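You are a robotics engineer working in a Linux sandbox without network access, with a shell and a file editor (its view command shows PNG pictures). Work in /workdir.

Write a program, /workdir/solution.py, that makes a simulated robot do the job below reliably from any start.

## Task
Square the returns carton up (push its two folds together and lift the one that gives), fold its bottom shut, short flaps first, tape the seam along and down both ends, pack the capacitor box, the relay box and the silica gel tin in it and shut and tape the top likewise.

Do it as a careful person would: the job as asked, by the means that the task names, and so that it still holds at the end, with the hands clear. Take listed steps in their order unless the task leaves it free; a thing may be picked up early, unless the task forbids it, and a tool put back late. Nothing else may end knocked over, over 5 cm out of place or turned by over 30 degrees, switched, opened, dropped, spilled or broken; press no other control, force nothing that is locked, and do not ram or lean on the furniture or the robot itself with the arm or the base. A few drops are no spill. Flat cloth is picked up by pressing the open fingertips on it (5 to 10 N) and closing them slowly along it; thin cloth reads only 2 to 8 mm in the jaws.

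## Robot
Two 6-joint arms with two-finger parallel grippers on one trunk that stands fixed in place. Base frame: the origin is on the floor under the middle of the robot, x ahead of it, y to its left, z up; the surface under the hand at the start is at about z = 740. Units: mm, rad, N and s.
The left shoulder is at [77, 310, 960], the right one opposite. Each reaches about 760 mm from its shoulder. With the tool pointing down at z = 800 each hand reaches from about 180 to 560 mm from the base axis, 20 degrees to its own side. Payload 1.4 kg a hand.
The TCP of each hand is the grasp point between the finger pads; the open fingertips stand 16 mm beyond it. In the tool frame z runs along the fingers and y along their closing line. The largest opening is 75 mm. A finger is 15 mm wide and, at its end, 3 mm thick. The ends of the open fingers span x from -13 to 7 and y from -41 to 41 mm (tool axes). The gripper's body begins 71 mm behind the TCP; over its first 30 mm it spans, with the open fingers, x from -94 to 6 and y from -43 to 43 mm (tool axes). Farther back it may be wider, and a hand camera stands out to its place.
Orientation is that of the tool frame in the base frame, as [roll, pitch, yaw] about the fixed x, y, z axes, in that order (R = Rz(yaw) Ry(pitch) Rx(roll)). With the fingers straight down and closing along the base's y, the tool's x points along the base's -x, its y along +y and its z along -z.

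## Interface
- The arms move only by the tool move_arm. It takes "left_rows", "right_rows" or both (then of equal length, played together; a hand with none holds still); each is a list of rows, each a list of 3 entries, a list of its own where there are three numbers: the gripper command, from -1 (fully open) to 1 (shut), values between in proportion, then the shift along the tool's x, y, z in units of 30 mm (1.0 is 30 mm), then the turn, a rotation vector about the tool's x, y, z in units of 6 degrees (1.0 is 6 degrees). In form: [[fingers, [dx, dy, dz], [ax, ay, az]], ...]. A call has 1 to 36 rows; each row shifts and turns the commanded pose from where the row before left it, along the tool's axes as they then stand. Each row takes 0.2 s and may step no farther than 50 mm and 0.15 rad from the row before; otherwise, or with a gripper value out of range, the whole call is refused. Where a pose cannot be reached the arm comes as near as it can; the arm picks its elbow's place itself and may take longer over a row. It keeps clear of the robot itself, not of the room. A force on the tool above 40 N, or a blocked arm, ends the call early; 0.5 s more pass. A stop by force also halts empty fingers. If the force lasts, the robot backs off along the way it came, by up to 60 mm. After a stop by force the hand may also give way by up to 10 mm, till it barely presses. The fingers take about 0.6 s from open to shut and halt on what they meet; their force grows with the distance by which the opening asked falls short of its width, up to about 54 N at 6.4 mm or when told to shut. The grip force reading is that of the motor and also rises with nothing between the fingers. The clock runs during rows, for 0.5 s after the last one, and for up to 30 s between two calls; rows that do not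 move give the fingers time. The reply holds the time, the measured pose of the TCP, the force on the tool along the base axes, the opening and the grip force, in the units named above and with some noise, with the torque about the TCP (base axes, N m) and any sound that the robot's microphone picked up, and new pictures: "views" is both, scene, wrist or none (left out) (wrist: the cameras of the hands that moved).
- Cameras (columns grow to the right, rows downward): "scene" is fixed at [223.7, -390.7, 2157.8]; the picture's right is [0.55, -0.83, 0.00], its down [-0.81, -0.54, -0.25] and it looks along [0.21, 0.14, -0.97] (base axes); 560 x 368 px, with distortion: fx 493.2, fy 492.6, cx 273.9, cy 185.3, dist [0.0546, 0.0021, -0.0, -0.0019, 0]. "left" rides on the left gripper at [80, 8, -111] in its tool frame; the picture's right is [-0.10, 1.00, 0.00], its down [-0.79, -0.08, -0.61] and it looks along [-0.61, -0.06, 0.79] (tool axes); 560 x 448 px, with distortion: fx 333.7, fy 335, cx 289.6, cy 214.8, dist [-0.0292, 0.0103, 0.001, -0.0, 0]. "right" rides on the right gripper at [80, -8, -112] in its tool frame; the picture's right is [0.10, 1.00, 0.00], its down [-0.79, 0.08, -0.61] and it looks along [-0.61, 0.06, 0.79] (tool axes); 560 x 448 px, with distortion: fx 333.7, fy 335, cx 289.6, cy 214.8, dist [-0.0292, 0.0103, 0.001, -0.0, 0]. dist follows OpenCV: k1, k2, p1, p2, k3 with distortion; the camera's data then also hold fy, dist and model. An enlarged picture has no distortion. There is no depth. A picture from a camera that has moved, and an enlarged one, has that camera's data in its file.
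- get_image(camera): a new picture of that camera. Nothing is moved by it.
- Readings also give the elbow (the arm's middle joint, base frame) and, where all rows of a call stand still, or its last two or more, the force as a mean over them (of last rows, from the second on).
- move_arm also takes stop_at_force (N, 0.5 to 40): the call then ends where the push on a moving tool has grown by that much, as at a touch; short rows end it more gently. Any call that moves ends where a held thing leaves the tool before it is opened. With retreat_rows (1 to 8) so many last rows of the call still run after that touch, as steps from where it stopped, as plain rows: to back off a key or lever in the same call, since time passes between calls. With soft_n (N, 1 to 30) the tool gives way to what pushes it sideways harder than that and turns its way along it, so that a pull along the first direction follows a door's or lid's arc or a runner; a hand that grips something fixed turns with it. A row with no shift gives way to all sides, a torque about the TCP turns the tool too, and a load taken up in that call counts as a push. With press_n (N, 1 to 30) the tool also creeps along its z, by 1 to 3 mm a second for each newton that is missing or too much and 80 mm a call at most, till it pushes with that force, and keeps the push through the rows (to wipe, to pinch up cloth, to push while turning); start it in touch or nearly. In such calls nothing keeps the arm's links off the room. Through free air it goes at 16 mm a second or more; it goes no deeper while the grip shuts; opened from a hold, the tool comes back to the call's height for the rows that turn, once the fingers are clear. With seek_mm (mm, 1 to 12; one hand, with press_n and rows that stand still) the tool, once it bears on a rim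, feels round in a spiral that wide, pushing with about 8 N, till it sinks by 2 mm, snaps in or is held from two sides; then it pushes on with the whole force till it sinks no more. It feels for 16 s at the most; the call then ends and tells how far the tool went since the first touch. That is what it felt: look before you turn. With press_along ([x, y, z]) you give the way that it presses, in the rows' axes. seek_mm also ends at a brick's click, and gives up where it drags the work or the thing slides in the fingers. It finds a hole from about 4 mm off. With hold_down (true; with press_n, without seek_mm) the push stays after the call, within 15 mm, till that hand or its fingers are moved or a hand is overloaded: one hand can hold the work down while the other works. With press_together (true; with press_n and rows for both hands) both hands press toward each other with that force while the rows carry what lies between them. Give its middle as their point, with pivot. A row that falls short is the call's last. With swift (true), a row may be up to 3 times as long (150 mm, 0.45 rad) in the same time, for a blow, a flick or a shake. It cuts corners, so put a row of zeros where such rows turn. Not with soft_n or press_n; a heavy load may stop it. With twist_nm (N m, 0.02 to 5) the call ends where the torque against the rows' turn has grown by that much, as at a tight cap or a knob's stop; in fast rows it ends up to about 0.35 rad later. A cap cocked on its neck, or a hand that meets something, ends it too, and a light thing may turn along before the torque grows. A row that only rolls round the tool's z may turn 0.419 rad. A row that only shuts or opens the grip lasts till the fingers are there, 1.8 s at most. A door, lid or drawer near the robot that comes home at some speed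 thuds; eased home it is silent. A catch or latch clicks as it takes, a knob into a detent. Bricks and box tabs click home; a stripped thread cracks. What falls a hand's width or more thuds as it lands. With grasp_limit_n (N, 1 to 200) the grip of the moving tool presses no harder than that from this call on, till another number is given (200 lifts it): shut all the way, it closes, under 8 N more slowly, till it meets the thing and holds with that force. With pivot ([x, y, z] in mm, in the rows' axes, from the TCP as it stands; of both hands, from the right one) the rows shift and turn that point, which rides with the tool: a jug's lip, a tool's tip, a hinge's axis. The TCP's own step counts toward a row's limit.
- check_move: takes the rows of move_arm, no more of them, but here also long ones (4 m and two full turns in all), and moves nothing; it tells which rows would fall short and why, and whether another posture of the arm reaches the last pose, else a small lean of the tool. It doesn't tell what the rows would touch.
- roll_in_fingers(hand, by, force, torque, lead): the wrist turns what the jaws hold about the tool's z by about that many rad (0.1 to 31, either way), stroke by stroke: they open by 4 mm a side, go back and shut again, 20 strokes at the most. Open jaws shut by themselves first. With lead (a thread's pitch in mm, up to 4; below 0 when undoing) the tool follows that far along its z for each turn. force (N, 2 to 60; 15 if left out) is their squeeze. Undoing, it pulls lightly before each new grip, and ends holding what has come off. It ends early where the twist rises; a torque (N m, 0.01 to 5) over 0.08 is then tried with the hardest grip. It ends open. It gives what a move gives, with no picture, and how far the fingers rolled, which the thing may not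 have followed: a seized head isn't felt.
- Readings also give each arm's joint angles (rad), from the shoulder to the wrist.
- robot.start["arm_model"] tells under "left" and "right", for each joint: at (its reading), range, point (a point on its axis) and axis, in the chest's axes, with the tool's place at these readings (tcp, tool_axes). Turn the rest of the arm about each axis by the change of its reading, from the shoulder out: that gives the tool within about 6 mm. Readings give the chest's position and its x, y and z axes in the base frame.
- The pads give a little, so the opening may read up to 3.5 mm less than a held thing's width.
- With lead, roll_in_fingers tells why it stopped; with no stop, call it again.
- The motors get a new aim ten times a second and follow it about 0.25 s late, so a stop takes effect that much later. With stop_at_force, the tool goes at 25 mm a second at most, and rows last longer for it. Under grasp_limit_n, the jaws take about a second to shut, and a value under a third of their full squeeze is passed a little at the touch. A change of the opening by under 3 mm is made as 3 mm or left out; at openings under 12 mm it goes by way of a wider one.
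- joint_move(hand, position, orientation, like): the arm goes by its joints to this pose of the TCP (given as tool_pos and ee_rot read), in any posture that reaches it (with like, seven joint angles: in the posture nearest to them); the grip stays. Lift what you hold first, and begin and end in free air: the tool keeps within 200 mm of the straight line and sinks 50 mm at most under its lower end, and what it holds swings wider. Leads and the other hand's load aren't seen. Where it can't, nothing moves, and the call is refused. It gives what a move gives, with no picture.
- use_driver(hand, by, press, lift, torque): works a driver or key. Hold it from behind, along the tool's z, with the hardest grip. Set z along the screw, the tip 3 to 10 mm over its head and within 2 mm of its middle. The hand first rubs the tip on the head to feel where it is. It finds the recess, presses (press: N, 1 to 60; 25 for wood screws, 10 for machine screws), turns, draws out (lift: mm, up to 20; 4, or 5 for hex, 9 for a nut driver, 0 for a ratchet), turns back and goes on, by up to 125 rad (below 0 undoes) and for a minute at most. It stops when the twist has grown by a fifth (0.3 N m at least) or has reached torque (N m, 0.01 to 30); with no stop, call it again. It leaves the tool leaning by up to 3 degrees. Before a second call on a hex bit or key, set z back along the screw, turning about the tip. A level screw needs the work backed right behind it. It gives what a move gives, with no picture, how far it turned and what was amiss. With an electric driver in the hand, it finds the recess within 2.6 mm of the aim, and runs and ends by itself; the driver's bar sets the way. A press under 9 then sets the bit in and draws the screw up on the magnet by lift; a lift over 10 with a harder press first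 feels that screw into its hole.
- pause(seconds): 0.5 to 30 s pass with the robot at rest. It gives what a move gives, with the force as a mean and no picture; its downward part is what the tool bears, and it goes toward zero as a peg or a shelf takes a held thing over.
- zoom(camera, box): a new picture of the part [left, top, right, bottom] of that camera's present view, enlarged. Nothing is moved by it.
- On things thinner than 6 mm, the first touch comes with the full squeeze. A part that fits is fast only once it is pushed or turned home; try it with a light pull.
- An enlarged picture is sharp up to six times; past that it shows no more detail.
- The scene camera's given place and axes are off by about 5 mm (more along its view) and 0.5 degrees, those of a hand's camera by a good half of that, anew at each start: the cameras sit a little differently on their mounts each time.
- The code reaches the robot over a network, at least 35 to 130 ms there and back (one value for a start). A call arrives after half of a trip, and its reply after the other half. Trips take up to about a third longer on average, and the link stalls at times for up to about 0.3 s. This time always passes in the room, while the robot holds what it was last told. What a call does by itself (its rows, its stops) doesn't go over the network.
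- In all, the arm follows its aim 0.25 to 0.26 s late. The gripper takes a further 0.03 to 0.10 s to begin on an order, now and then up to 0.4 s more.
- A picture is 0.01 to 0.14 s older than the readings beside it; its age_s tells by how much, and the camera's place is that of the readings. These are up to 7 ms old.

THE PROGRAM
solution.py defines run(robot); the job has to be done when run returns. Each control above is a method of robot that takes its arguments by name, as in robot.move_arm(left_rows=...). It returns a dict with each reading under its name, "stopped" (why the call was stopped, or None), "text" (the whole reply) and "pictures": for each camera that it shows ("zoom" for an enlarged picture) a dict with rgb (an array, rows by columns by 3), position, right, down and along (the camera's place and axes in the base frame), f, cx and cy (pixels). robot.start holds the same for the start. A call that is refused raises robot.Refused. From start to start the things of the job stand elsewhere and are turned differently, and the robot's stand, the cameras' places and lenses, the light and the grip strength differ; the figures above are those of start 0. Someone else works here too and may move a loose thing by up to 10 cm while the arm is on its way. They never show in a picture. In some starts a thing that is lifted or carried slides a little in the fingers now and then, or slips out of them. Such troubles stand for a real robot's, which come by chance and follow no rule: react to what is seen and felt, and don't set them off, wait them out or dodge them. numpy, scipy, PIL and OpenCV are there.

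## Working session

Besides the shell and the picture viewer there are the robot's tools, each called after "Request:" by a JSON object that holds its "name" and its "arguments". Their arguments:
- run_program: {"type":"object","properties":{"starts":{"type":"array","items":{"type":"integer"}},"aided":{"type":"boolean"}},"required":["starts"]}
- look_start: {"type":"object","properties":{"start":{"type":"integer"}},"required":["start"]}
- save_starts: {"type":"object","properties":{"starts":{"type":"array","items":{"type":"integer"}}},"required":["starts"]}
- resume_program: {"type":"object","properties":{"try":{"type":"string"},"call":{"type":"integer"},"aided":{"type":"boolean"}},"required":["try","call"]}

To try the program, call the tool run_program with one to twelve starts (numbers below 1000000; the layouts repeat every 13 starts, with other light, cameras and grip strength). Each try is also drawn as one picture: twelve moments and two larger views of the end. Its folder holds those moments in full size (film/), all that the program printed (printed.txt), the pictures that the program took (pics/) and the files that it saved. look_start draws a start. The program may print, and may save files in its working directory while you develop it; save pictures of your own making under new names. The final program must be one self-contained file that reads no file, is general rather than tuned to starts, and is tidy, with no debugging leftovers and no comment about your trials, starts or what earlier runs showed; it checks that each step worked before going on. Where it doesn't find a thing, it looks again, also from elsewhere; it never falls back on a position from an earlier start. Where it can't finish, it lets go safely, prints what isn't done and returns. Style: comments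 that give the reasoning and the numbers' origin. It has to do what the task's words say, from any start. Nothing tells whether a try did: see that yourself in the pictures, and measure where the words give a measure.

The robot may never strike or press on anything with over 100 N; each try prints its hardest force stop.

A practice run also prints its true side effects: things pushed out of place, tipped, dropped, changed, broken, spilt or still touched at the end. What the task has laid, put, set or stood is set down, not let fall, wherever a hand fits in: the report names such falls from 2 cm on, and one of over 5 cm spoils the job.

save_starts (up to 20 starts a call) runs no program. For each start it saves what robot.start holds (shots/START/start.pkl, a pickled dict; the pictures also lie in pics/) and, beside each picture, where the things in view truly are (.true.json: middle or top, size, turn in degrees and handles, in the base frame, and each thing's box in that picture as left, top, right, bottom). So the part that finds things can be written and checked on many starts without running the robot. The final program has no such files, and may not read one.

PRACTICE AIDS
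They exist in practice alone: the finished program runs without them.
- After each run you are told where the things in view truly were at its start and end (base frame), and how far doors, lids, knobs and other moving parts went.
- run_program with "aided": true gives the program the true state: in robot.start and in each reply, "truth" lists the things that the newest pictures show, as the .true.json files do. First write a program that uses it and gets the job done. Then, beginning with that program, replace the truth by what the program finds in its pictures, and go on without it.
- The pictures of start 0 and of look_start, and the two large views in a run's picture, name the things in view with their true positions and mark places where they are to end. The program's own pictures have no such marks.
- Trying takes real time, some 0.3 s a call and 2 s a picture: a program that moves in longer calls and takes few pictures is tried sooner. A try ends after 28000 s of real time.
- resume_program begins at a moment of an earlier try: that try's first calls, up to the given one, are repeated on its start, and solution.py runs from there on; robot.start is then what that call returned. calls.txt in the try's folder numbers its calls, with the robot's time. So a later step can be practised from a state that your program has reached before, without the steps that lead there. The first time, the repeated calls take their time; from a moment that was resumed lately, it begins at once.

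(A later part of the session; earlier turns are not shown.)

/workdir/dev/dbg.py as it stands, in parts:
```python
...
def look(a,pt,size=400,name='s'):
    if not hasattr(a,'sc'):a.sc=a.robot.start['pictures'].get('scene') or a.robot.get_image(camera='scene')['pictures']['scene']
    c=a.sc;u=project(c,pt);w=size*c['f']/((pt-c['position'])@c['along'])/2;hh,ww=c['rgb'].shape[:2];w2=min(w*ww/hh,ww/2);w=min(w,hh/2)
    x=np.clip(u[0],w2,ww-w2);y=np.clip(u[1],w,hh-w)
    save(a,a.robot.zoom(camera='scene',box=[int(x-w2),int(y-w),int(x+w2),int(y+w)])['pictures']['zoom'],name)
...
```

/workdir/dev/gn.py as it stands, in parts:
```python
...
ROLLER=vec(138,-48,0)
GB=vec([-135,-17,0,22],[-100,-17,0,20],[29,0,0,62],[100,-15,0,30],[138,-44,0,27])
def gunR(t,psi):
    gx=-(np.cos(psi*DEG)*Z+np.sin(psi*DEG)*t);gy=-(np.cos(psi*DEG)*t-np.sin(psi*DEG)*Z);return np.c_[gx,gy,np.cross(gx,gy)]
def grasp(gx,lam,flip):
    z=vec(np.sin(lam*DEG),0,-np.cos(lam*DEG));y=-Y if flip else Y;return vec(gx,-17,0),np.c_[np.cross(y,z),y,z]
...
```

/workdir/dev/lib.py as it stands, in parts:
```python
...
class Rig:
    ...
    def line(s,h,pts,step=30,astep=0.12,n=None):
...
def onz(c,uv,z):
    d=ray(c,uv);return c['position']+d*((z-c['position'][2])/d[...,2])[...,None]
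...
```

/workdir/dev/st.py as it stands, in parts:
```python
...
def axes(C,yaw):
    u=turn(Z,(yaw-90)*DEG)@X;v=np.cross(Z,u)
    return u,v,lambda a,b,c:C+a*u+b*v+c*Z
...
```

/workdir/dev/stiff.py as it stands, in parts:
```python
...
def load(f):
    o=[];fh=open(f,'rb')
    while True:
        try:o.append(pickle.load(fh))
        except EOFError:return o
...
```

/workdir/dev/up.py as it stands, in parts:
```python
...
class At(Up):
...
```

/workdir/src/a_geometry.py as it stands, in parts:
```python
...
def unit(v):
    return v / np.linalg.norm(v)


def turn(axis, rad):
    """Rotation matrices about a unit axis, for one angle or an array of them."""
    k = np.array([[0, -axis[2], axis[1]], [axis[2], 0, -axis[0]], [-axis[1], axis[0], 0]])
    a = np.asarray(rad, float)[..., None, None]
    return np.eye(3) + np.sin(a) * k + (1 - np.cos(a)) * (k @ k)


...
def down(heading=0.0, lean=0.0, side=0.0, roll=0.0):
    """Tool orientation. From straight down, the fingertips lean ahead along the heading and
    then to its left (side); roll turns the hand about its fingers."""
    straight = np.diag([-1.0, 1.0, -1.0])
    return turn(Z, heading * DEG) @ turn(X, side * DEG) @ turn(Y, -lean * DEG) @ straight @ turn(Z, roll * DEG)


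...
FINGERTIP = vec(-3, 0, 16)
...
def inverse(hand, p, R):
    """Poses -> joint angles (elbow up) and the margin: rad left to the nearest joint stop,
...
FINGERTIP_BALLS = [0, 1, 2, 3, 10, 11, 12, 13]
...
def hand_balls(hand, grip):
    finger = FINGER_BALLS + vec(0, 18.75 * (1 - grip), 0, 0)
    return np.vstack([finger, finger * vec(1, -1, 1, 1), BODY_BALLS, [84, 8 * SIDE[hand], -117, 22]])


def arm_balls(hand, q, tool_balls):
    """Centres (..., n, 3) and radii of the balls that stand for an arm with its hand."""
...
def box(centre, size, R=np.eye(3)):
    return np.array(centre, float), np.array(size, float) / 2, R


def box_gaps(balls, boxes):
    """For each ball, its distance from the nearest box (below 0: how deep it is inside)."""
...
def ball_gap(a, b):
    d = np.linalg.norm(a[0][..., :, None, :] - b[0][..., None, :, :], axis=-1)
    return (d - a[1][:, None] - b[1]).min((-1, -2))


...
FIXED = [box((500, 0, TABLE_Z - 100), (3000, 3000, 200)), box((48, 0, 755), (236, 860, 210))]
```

View /tmp/a.png

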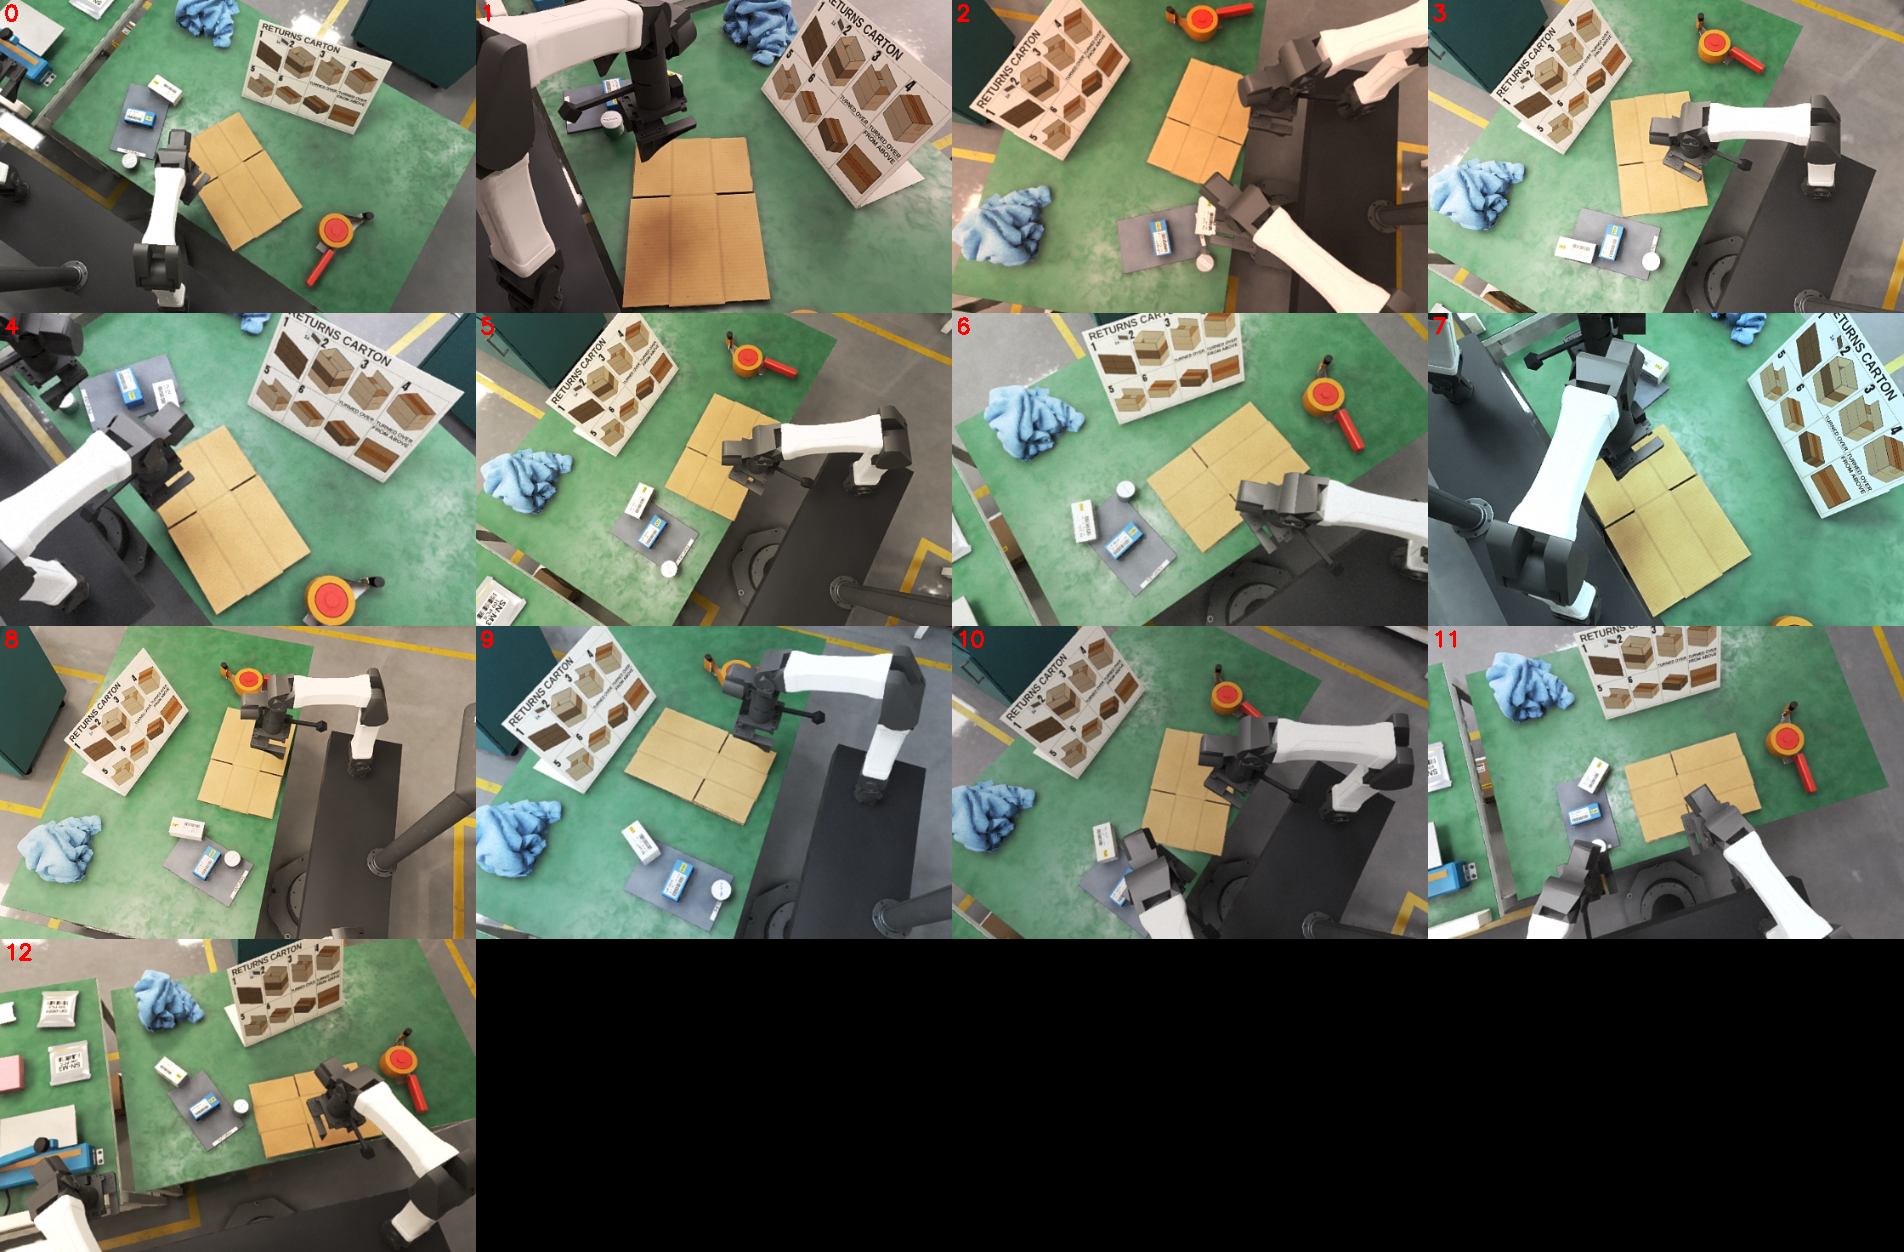

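```bash
cd /workdir; export OMP_NUM_THREADS=1 OPENBLAS_NUM_THREADS=1; cat > /tmp/m.py <<'E'
import sys; sys.path.insert(0,'/workdir/dev')
from dbg import *
for s,(u,v) in((8,(380,862-626)),(0,(76,274)),(9,(878-476,911-626)),(3,(1694-1428,301))):
    c=pickle.load(open(f'shots/{s}/start.pkl','rb'))['pictures']['scene'];print(onz(c,(u*560/476,v*560/476),860))
E
python3 /tmp/m.py; sed -i 's/^FIXED = .*/FIXED = [box((500, 0, TABLE_Z - 100), (3000, 3000, 200)), box((48, 0, 755), (236, 860, 210)),\n         box((-10, 0, 1300), (70, 70, 900))]/' src/a_geometry.py
cat > /tmp/s3.py <<'E'
import sys; sys.path.insert(0,'/workdir/dev')
from gn import *
def gunballs(g):return np.c_[(GB[:,:3]-g[0])@g[1],GB[:,3]]
def right(U,g,pts):
    qs=[];m=9
    for uu,z,psi in pts:
        R=gunR(-U.u,psi)@g[1];p=U.P(uu,0,z)-R@((ROLLER-g[0])@g[1]);q,s=inverse('right',p,R);qs.append(q);m=min(m,s)
    B=arm_balls('right',np.array(qs),np.vstack([hand_balls('right',.4),gunballs(g)]))
    return min(m*100,box_gaps((B[0][:,:-1],B[1][:-1]),FIXED).min()),(B[0].reshape(-1,3),np.tile(B[1],len(qs)))
def left(U,hz,B,C,grip):
    C=np.array(C,float);Rs=np.array([down(U.yaw+c[2],c[3],0,c[4]) for c in C])
    P=U.O+C[:,:1]*U.u+C[:,1:2]*U.v+hz*Z;q,s=inverse('left',P-Rs@FINGERTIP,Rs)
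    L=arm_balls('left',q,hand_balls('left',grip));gap=np.minimum(ball_gap(L,B),200*s+10)
    top=np.delete(box_gaps(L,[box(U.P(0,0,hz/2),(244,174,hz),np.c_[U.u,U.v,Z])]),FINGERTIP_BALLS+[4,5,14,15],-1).min(-1)
    gap=np.minimum(gap,top*4+30);i=gap.argmax();return round(gap[i]),C[i].astype(int).tolist()
C1=[(-90,0,-90,l,0) for l in(40,50,62)]
C2=[(uu,55,hd,l,ro) for uu in(-70,-30,10) for hd in(-180,-165,-150,-135) for l in(45,55,65) for ro in(0,-90,-150)]
for lam in(0,20):
  g=grasp(-60,lam,1)
  for yaw in(45,60,75):
    for x,y in((400,-140),(450,-220),(450,-140),(450,-70),(500,-220),(500,-140),(500,-70)):
      U=At(x,y,yaw);o=f'lam{lam} yaw{yaw} {x},{y}:'
      for hz in(187,102):
        m1,B1=right(U,g,[(150,hz-50,10),(130,hz+35,10),(40,hz+14,5)]);m2,B2=right(U,g,[(-150,hz+15,52),(-138,hz-50,52)])
        o+=f' | R {m1:.0f} {m2:.0f} L {left(U,hz,B1,C1,-1)[0]} {left(U,hz,B2,C2,1)}'
      print(o)
E
python3 /tmp/s3.py
```

```text
[-33.4   0.1 860. ]
[-45.1 -15.  860. ]
[-11.8  -6.2 860. ]
[217.6 122.7 860. ]
lam0 yaw45 400,-140: | R 58 -3 L 110 (60, [10, 55, -150, 65, -150]) | R 26 -3 L 110 (64, [-30, 55, -150, 65, 0])
lam0 yaw45 450,-220: | R 40 18 L 110 (48, [-30, 55, -135, 65, 0]) | R 26 -16 L 110 (50, [10, 55, -135, 65, 0])
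lam0 yaw45 450,-140: | R 60 43 L 110 (44, [-30, 55, -150, 65, -150]) | R 26 3 L 110 (51, [-30, 55, -150, 65, -150])
lam0 yaw45 450,-70: | R 78 33 L 110 (28, [-70, 55, -150, 65, -150]) | R 26 19 L 110 (26, [-30, 55, -135, 65, 0])
lam0 yaw45 500,-220: | R 44 24 L 110 (32, [-30, 55, -135, 65, 0]) | R 26 -10 L 110 (47, [-30, 55, -135, 65, 0])
lam0 yaw45 500,-140: | R 59 50 L 110 (34, [-70, 55, -150, 65, 0]) | R 26 7 L 110 (40, [-70, 55, -150, 65, 0])
lam0 yaw45 500,-70: | R 59 58 L 110 (22, [-70, 55, -150, 65, -150]) | R 26 22 L 110 (25, [-30, 55, -135, 65, 0])
lam0 yaw60 400,-140: | R 35 2 L 110 (98, [10, 55, -150, 65, 0]) | R 26 -21 L 110 (98, [10, 55, -150, 65, 0])
lam0 yaw60 450,-220: | R 19 2 L 110 (77, [10, 55, -135, 65, 0]) | R 19 -99 L 110 (76, [10, 55, -135, 65, 0])
lam0 yaw60 450,-140: | R 36 15 L 110 (87, [10, 55, -150, 65, 0]) | R 26 -20 L 110 (98, [10, 55, -150, 65, 0])
lam0 yaw60 450,-70: | R 53 33 L 110 (82, [10, 55, -150, 65, 0]) | R 26 -2 L 110 (87, [10, 55, -150, 65, 0])
lam0 yaw60 500,-220: | R 22 4 L 110 (48, [-30, 55, -135, 65, 0]) | R 22 -41 L 110 (63, [-30, 55, -150, 65, 0])
lam0 yaw60 500,-140: | R 37 19 L 110 (67, [-30, 55, -150, 65, 0]) | R 26 -15 L 110 (72, [10, 55, -135, 55, 0])
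lam0 yaw60 500,-70: | R 38 41 L 110 (67, [-30, 55, -150, 65, 0]) | R 26 1 L 110 (74, [10, 55, -150, 65, 0])
lam0 yaw75 400,-140: | R 14 3 L 110 (117, [10, 55, -165, 65, 0]) | R 14 -36 L 110 (117, [10, 55, -165, 65, 0])
lam0 yaw75 450,-220: | R -1 -20 L 66 (97, [10, 55, -150, 65, 0]) | R -1 -115 L 78 (98, [10, 55, -150, 65, 0])
lam0 yaw75 450,-140: | R 15 2 L 110 (101, [10, 55, -165, 65, 0]) | R 15 -33 L 110 (118, [10, 55, -165, 65, 0])
lam0 yaw75 450,-70: | R 30 10 L 110 (117, [10, 55, -165, 65, 0]) | R 26 -25 L 110 (117, [10, 55, -165, 65, 0])
lam0 yaw75 500,-220: | R 1 2 L 74 (77, [10, 55, -135, 65, 0]) | R 1 -90 L 90 (75, [-30, 55, -165, 65, 0])
lam0 yaw75 500,-140: | R 16 4 L 110 (98, [10, 55, -150, 65, 0]) | R 16 -42 L 110 (98, [10, 55, -150, 65, 0])
lam0 yaw75 500,-70: | R 15 15 L 110 (98, [10, 55, -150, 65, 0]) | R 26 -18 L 110 (98, [10, 55, -150, 65, 0])
lam20 yaw45 400,-140: | R 56 -18 L 110 (60, [10, 55, -150, 65, -150]) | R 26 -18 L 110 (64, [-30, 55, -150, 65, 0])
lam20 yaw45 450,-220: | R 33 38 L 110 (48, [-30, 55, -135, 65, 0]) | R 26 28 L 110 (50, [10, 55, -135, 65, 0])
lam20 yaw45 450,-140: | R 40 26 L 110 (44, [-30, 55, -150, 65, -150]) | R 26 26 L 110 (51, [-30, 55, -150, 65, -150])
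lam20 yaw45 450,-70: | R 41 20 L 110 (28, [-70, 55, -150, 65, -150]) | R 26 20 L 110 (26, [-30, 55, -135, 65, 0])
lam20 yaw45 500,-220: | R 17 52 L 110 (32, [-30, 55, -135, 65, 0]) | R 26 28 L 110 (47, [-30, 55, -135, 65, 0])
lam20 yaw45 500,-140: | R 24 64 L 110 (34, [-70, 55, -150, 65, 0]) | R 26 28 L 110 (40, [-70, 55, -150, 65, 0])
lam20 yaw45 500,-70: | R 24 55 L 110 (22, [-70, 55, -150, 65, -150]) | R 26 28 L 110 (25, [-30, 55, -135, 65, 0])
lam20 yaw60 400,-140: | R 36 -5 L 110 (98, [10, 55, -150, 65, 0]) | R 26 -5 L 110 (98, [10, 55, -150, 65, 0])
lam20 yaw60 450,-220: | R 9 26 L 110 (77, [10, 55, -135, 65, 0]) | R 26 -5 L 110 (77, [10, 55, -135, 65, 0])
lam20 yaw60 450,-140: | R 20 19 L 110 (87, [10, 55, -150, 65, 0]) | R 26 19 L 110 (98, [10, 55, -150, 65, 0])
lam20 yaw60 450,-70: | R 22 3 L 110 (82, [10, 55, -150, 65, 0]) | R 26 3 L 110 (87, [10, 55, -150, 65, 0])
lam20 yaw60 500,-220: | R -8 27 L 110 (48, [-30, 55, -135, 65, 0]) | R 18 -2 L 110 (63, [-30, 55, -150, 65, 0])
lam20 yaw60 500,-140: | R 2 44 L 110 (67, [-30, 55, -150, 65, 0]) | R 26 23 L 110 (72, [10, 55, -135, 55, 0])
lam20 yaw60 500,-70: | R 4 46 L 110 (67, [-30, 55, -150, 65, 0]) | R 26 28 L 110 (74, [10, 55, -150, 65, 0])
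lam20 yaw75 400,-140: | R 12 22 L 107 (117, [10, 55, -165, 65, 0]) | R 26 -6 L 110 (117, [10, 55, -165, 65, 0])
lam20 yaw75 450,-220: | R -21 -4 L 55 (97, [10, 55, -150, 65, 0]) | R 5 -53 L 72 (98, [10, 55, -150, 65, 0])
lam20 yaw75 450,-140: | R -6 23 L 110 (101, [10, 55, -165, 65, 0]) | R 21 -10 L 110 (117, [10, 55, -165, 65, 0])
lam20 yaw75 450,-70: | R -1 25 L 110 (117, [10, 55, -165, 65, 0]) | R 26 10 L 110 (117, [10, 55, -165, 65, 0])
lam20 yaw75 500,-220: | R -38 19 L 62 (77, [10, 55, -135, 65, 0]) | R -14 -10 L 67 (77, [10, 55, -135, 65, 0])
lam20 yaw75 500,-140: | R -25 24 L 110 (98, [10, 55, -150, 65, 0]) | R -0 -7 L 110 (98, [10, 55, -150, 65, 0])
lam20 yaw75 500,-70: | R -20 36 L 110 (98, [10, 55, -150, 65, 0]) | R 4 13 L 110 (98, [10, 55, -150, 65, 0])
```

```bash
cd /workdir; sed -i 's/box((-10, 0, 1300), (70, 70, 900))/box((-35, 0, 1300), (70, 70, 900))/' src/a_geometry.py; grep -n "def project" -A22 dev/lib.py; cat > /tmp/map.py <<'E'
import sys; sys.path.insert(0,'/workdir/dev')
from dbg import *
import json
ims=[];S=2.6
for s in range(13):
    c=pickle.load(open(f'shots/{s}/start.pkl','rb'))['pictures']['scene']
    xs=np.arange(950,130,-S);ys=np.arange(420,-820,-S);P=np.stack(np.broadcast_arrays(xs[:,None],ys[None],740.),-1)
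    d=P-c['position'];z=d@c['along'];x=d@c['right']/z;y=d@c['down']/z;k=c.get('dist',[0]*5);r=x*x+y*y;f=1+k[0]*r+k[1]*r*r
    i=cv2.remap(c['rgb'][:,:,::-1].copy(),(c['cx']+c['f']*x*f).astype('f'),(c['cy']+c['fy']*y*f).astype('f'),1)
    px=lambda x,y:(int((420-y)/S),int((950-x)/S))
    for gx in range(200,951,100):cv2.line(i,px(gx,420),px(gx,400),(255,255,0));cv2.putText(i,str(gx//100),px(gx,398),0,.35,(255,255,0))
    for gy in range(-800,401,100):cv2.line(i,px(130,gy),px(150,gy),(255,255,0))
    cv2.line(i,px(130,0),px(190,0),(0,255,255))
    cv2.circle(i,px(450,-170),int(150/S),(255,0,255));cv2.circle(i,px(60,-300),int(480/S),(0,0,255));cv2.circle(i,px(60,300),int(480/S),(255,0,0))
    cv2.putText(i,str(s),(24,20),0,.7,(0,0,255),2);ims.append(i)
    t=json.load(open(f'shots/{s}/pics/000_scene.true.json'));t=t['things'] if isinstance(t,dict) else t
    print(s,*[f"{x['name'][:5]}{np.array(x['centre'][:3]).astype(int)}y{x.get('yaw')}" for x in t if 'centre' in x and any(k in x['name'] for k in('gun','leaf','capac','relay','board'))])
print([x for x in t if 'leaf' in x['name']])
ims+=[ims[0]*0]*3
cv2.imwrite('/tmp/a.png',np.vstack([np.hstack(ims[i:i+4]) for i in range(0,16,4)]))
E
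python3 /tmp/map.py
```

```text
106:def project(c,P):
107-    d=np.asarray(P,float)-c['position'];z=d@c['along'];x=d@c['right']/z;y=d@c['down']/z
108-    if 'dist' in c:
109-        k1,k2,p1,p2,k3=c['dist'];r=x*x+y*y;f=1+k1*r+k2*r*r+k3*r**3
110-        x,y=x*f+2*p1*x*y+p2*(r+2*x*x),y*f+p1*(r+2*y*y)+2*p2*x*y
111-    return np.stack([c['cx']+c['f']*x,c['cy']+c.get('fy',c['f'])*y],-1)
112-def ray(c,uv):
113-    uv=np.asarray(uv,float);x=(uv[...,0]-c['cx'])/c['f'];y=(uv[...,1]-c['cy'])/c.get('fy',c['f'])
114-    if 'dist' in c:
115-        k1,k2,p1,p2,k3=c['dist'];x0,y0=x,y
116-        for _ in range(8):
117-            r=x*x+y*y;f=1+k1*r+k2*r*r+k3*r**3
118-            x,y=(x0-2*p1*x*y-p2*(r+2*x*x))/f,(y0-p1*(r+2*y*y)-2*p2*x*y)/f
119-    return x[...,None]*c['right']+y[...,None]*c['down']+c['along']
120-def onz(c,uv,z):
121-    d=ray(c,uv);return c['position']+d*((z-c['position'][2])/d[...,2])[...,None]
122-def T(truth,name):
123-    for t in truth or []:
124-        if t['name']==name: return t
125-GUN=False
126-TIP=A(-3,0,16)
127-def tip(p,R,*g): return (np.array(p,float)-R@TIP,R)+g
128-def one(g,tag,hs=H):
0 capac[608 157 769]y88.0 relay[476 171 766]y-70.0 retur[474 170 744]y-70.0
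1 capac[470 149 769]y34.0 relay[350 190 766]y-103.0 retur[348 191 744]y-103.0
2 capac[422  82 767]y-87.0 relay[549 168 766]y-68.0 retur[547 168 744]y-68.0
3 capac[585 170 769]y16.0 relay[505 101 766]y-76.0 retur[503 101 744]y-76.0
4 capac[499 -38 769]y-115.0 relay[448  64 766]y-110.0 retur[446  65 744]y-110.0
5 capac[630  83 769]y-83.0 relay[538 147 766]y-92.0 retur[536 147 744]y-92.0
6 capac[599 328 769]y-21.0 relay[494 263 766]y-79.0 retur[492 263 744]y-79.0
7 capac[507 168 769]y-67.0 relay[387 141 766]y-81.0 retur[385 141 744]y-81.0
8 capac[573   7 769]y3.0 relay[480 104 766]y-108.0 retur[478 105 744]y-108.0
9 capac[602  11 768]y-33.0 relay[466  74 766]y-95.0 retur[464  74 744]y-95.0 red t[ 504 -667  769]y16.0
10 capac[579 131 769]y138.0 relay[448 200 766]y-92.0 retur[446 200 744]y-92.0
11 capac[646  77 769]y-45.0 relay[532 140 766]y-90.0 retur[530 140 744]y-90.0
12 capac[714 235 765]y-141.0 relay[562 145 766]y-66.0
[]
```

View /tmp/a.png

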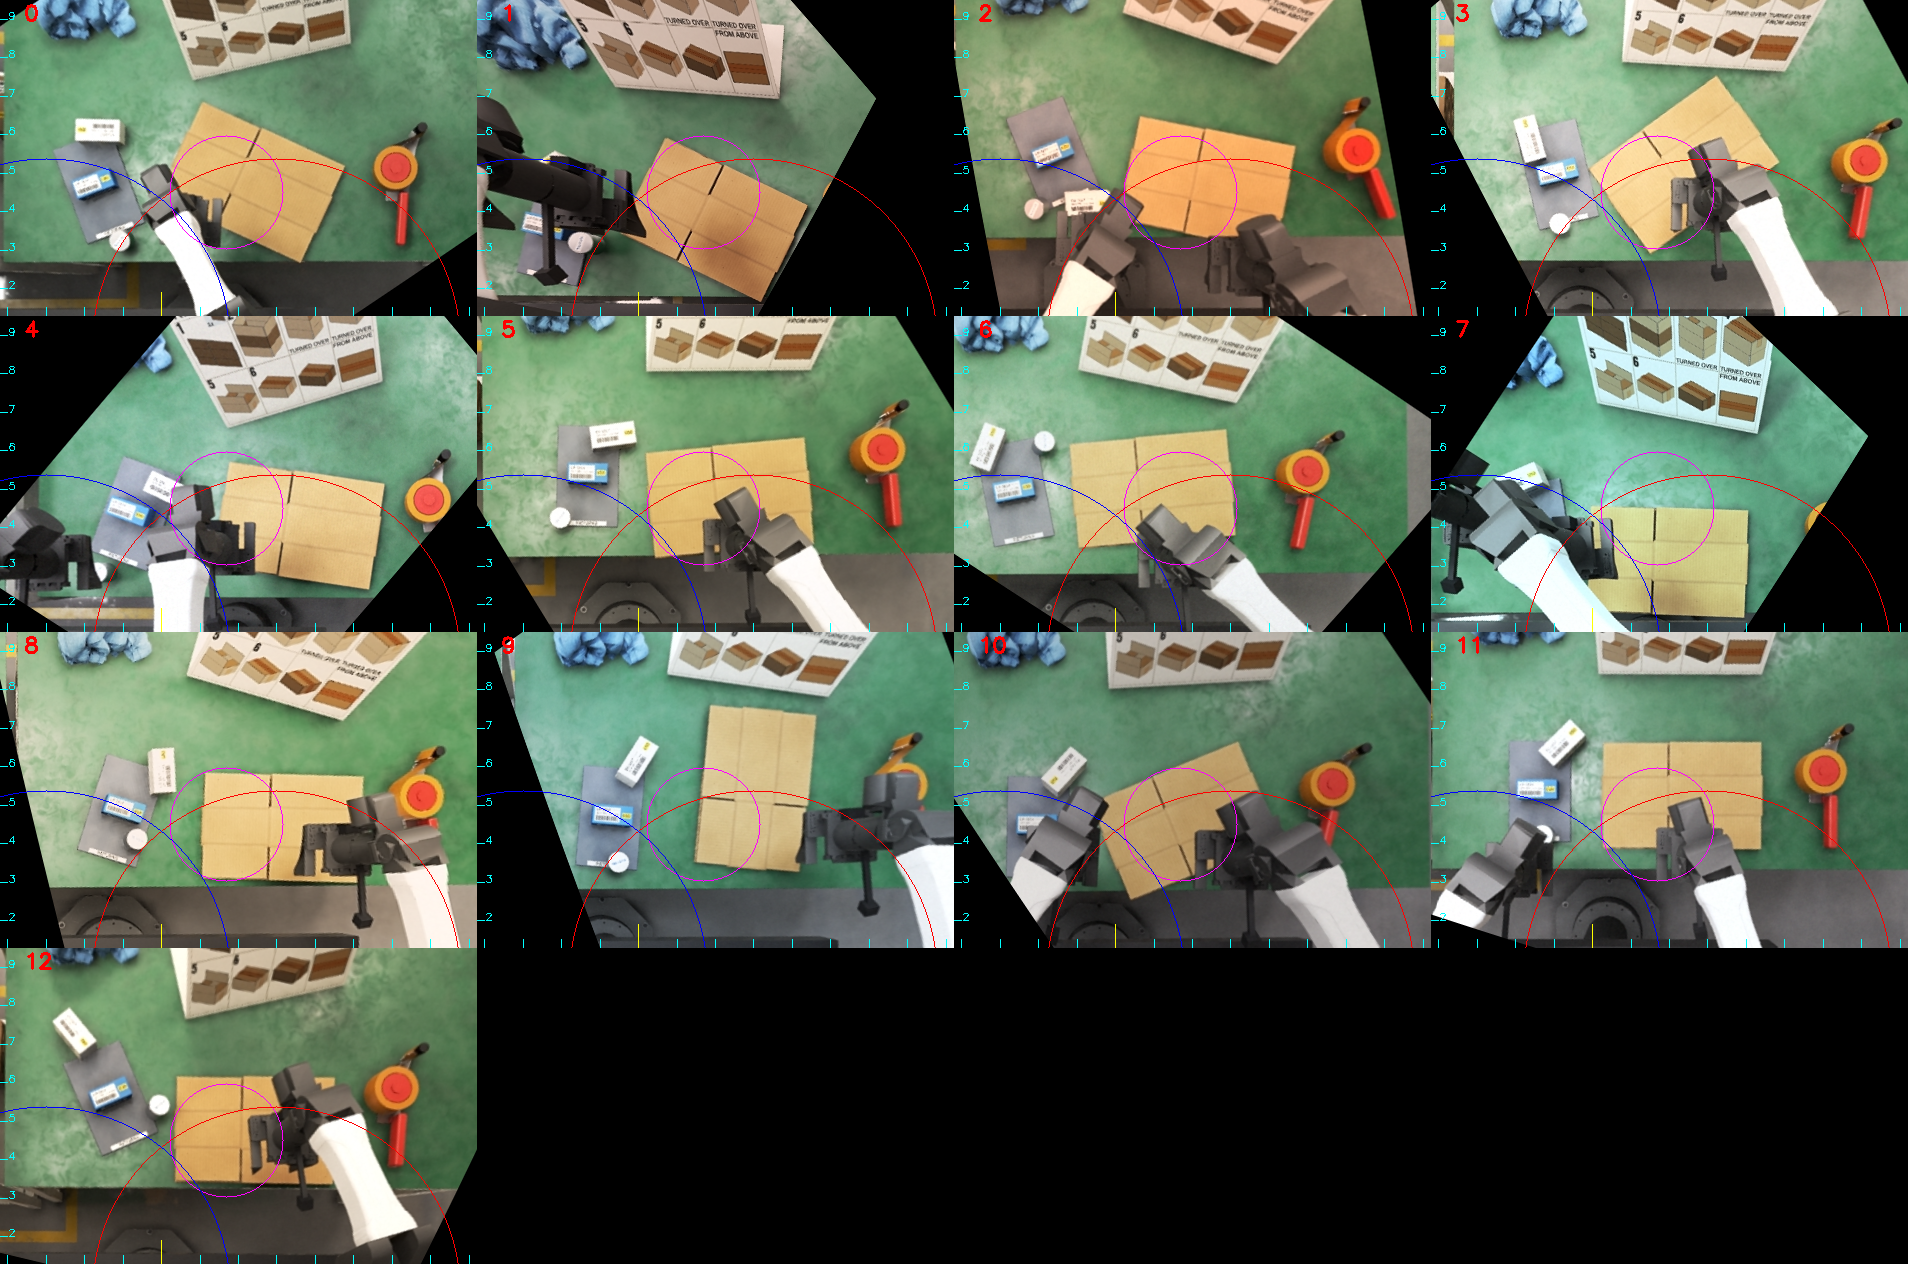

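```bash
cd /workdir; cat > src/c_things.py <<'E'


# ----------------------------------------------------------------------------- the things
NEAR, RIGHT, FAR, LEFT = range(4)  # the carton's sides, as seen from the robot at a yaw of 0
OPEN, SHUT = (0, 0, 0, 0), (90, 90, 90, 90)


def frame_of(y, z):
    return np.c_[np.cross(y, z), y, z]


def corners(centre, half, R):
    return centre + (np.array(list(itertools.product((-1, 1), repeat=3))) * half) @ R.T


class Carton:
    """The carton, resting on the table with the middle of its walls over (x, y). Its creases
    are 240 and 170 mm apart, its walls 100 mm high, its flaps 85 mm long, its board 4 mm thick.
    At a yaw of 0 its long walls run from left to right (u). pitch: 0 lying with the end to be
    worked on toward the robot, 90 with that end up. skew: the angle between its walls, 2 when
    flat. flaps, under: how far the flaps of that end and of the other one are folded in."""

    def __init__(self, x, y, yaw, pitch=90.0, skew=90.0, flaps=OPEN, under=OPEN):
        self.state = dict(x=x, y=y, yaw=yaw, pitch=pitch, skew=skew, flaps=flaps, under=under)
        self.__dict__.update(self.state)
        self.u = turn(Z, yaw * DEG) @ -Y
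        self.v = np.cross(Z, self.u)
        self.axes = turn(self.u, -pitch * DEG) @ np.c_[self.u, Z, -self.v]
        long, short = 120 * self.u, 85 * self.axes @ vec(np.cos(skew * DEG), np.sin(skew * DEG), 0)
        self.creases = np.array([-long - short, long - short, long + short, short - long])
        self.middle = vec(x, y, 0)
        self.middle[2] = TABLE_Z - self.outline()[..., 2].min()

    def but(self, **changes):
        return Carton(**{**self.state, **changes})

    def at(self, u, v, height):
        return vec(self.x, self.y, TABLE_Z + height) + u * self.u + v * self.v

    def flap(self, side, angle=None, end=1):
        """The middle of a flap's hinge, half of that hinge as a vector, the direction from the
        hinge to the flap's free edge, and the normal in which the flap moves as it folds in."""
        a, b = self.creases[side], self.creases[(side + 1) % 4]
        angle = ((self.flaps if end > 0 else self.under)[side] if angle is None else angle) * DEG
        up, inward = end * self.axes[:, 2], np.cross(self.axes[:, 2], unit(b - a))
        # The short flaps hinge one thickness lower, so as to lie under the long ones.
        hinge = self.middle + (a + b) / 2 + (47 if side % 2 else 51) * up - 2 * inward
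        return (hinge, (b - a) / 2, np.cos(angle) * up + np.sin(angle) * inward,
                np.cos(angle) * inward - np.sin(angle) * up)

    def boxes(self, without=None):
        """Walls and flaps as boxes; `without` leaves out that side's flap of the working end."""
        boxes = []
        for side in range(4):
            for end in (1, -1):
                hinge, half, out, normal = self.flap(side, end=end)
                size = (2 * np.linalg.norm(half), 4, 85)
                if (side, end) != (without, 1):
                    boxes.append(box(hinge + 42.5 * out, size, frame_of(normal, out)))
            hinge, _, up, inward = self.flap(side, 0)
            boxes.append(box(hinge - up * ((hinge - self.middle) @ up), (size[0] + 8, 4, 100), frame_of(inward, up)))
        return boxes

    def outline(self):
        return np.array([corners(*b) for b in self.boxes()])

    def top(self):
        """The height of the long flaps' outer faces above the table, once they are shut."""
        return self.middle[2] - TABLE_Z + 53

    def pinch(self, side, angle, along, slant, flip=1, back=0.0):
        """The pose of jaws that hold a flap 64 mm from its hinge and `along` from its middle.
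        The fingers point at the hinge, turned by `slant` within the flap's plane."""
        hinge, half, out, normal = self.flap(side, angle)
        z = -out * np.cos(slant * DEG) + unit(half) * np.sin(slant * DEG)
        return hinge + 64 * out + along * unit(half) - back * z, frame_of(flip * normal, z)
E
cat > /tmp/s4.py <<'E'
import sys; sys.path.insert(0,'/workdir/dev')
from dbg import *
import time
t=time.time();c=Carton(450,-170,0);print(time.time()-t,c.middle,c.top(),Carton(0,0,0,under=SHUT).top(),Carton(0,0,0,0,2).outline().reshape(-1,3).max(0))
def room(hand,poses,cs,grip,side):
    p=np.array([a for a,b in poses]);R=np.array([b for a,b in poses]);q,s=inverse(hand,p,R)
    B=arm_balls(hand,q,hand_balls(hand,grip));m=min(100*s.min(),box_gaps((B[0][:,:-1],B[1][:-1]),FIXED).min())
    if m<0:return m
    for i,c in enumerate(cs):
        m=min(m,box_gaps((B[0][i],B[1]),c.boxes(side)).min()+5,box_gaps((B[0][i][20:],B[1][20:]),c.boxes()).min()+5)
    return m
for x,y in((490,-60),(490,-140),(490,-200),(470,-290),(440,-200)):
    c0=Carton(x,y-29,0,0,70);cs=[c0]+[c0.but(pitch=p,x=x+(445-x)*p/90,y=y+(-150-y)*p/90) for p in(30,60,90)]
    res=[]
    for hand in HANDS:
      for slant in(-60,-45,-30,-15,0,15,30,45,60):
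        for along in(-60,0,60):
          for flip in(1,-1):
            for a0,a1 in((-15,20),(0,20)):
                A=np.linspace(a0,a1,4)
                poses=[c0.pinch(FAR,a0,along,slant,flip,50)]+[c.pinch(FAR,a,along,slant,flip) for c,a in zip(cs,A)]
                res.append((round(room(hand,poses,[c0]+cs,-.3,FAR)),hand[0],slant,along,flip,a0))
    res.sort(reverse=True);print(x,y,res[:4],[r for r in res if r[1]!=res[0][1]][:2])
E
export OMP_NUM_THREADS=1 OPENBLAS_NUM_THREADS=1; time python3 /tmp/s4.py
```

```text
0.004555225372314453 [ 450. -170.  876.] 189.0 106.0 [136.  209.1 754.2]
490 -60 [(31, 'r', 15, 60, 1, -15), (30, 'r', 0, 0, 1, -15), (25, 'r', -15, -60, 1, -15), (20, 'r', -15, 0, 1, -15)] [(13, 'l', -60, 60, -1, -15), (10, 'l', -45, 60, -1, -15)]
490 -140 [(20, 'r', -15, 0, 1, -15), (19, 'r', 0, 60, 1, -15), (13, 'r', -15, -60, 1, -15), (13, 'l', -60, 60, -1, -15)] [(13, 'l', -60, 60, -1, -15), (10, 'l', -45, 60, -1, -15)]
490 -200 [(13, 'r', -15, 0, 1, -15), (13, 'l', -60, 60, -1, -15), (10, 'l', -45, 60, -1, 0), (10, 'l', -45, 60, -1, -15)] [(13, 'l', -60, 60, -1, -15), (10, 'l', -45, 60, -1, 0)]
470 -290 [(13, 'l', -60, 60, -1, 0), (13, 'l', -60, 60, -1, -15), (10, 'l', -45, 60, -1, 0), (10, 'l', -45, 60, -1, -15)] [(8, 'r', 0, -60, -1, -15), (1, 'r', 15, -60, -1, -15)]
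440 -200 [(13, 'l', -60, 60, -1, -15), (10, 'l', -45, 60, -1, -15), (6, 'r', 0, 60, 1, -15), (6, 'r', -15, 0, 1, -15)] [(6, 'r', 0, 60, 1, -15), (6, 'r', -15, 0, 1, -15)]
real	0m7.559s
user	0m7.131s
sys	0m0.254s
```

```bash
cd /workdir; ls; ls src dev runs | head -120; wc -l src/* dev/*.py
```

```text
dev
pics
runs
shots
solution.py
src
start0
dev:
__pycache__
dbg.py
geo.py
gn.py
kin.py
lib.py
mock.py
mont.py
o.sh
sq.py
st.py
steps.py
stiff.py
up.py
var

runs:
002_start0
003_start0
004_start6
005_start6
006_start6
007_start6
008_start6
009_start6
010_start19
010_start6
011_start19
012_start6
013_start6
014_start6
015_start6
016_start6
017_start6
018_start6
019_start6
020_start6
021_start6
022_start12
023_start5
024_start5
025_start5
026_start6
027_start6
028_start6
029_start6
030_start6
031_start6
032_start6
033_start19
033_start6
034_start6
035_start6
036_start6
037_start6
038_start6
039_start6
040_start6
041_start6
042_start6
043_start6
044_start6
045_start6
046_start6
047_start6
048_start6
049_start6

src:
a_geometry.py
b_motion.py
c_things.py
  161 src/a_geometry.py
  190 src/b_motion.py
   76 src/c_things.py
   68 dev/dbg.py
   68 dev/geo.py
   50 dev/gn.py
   61 dev/kin.py
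  219 dev/lib.py
   49 dev/mock.py
   17 dev/mont.py
   45 dev/sq.py
   62 dev/st.py
   77 dev/steps.py
   18 dev/stiff.py
   68 dev/up.py
 1229 total
```

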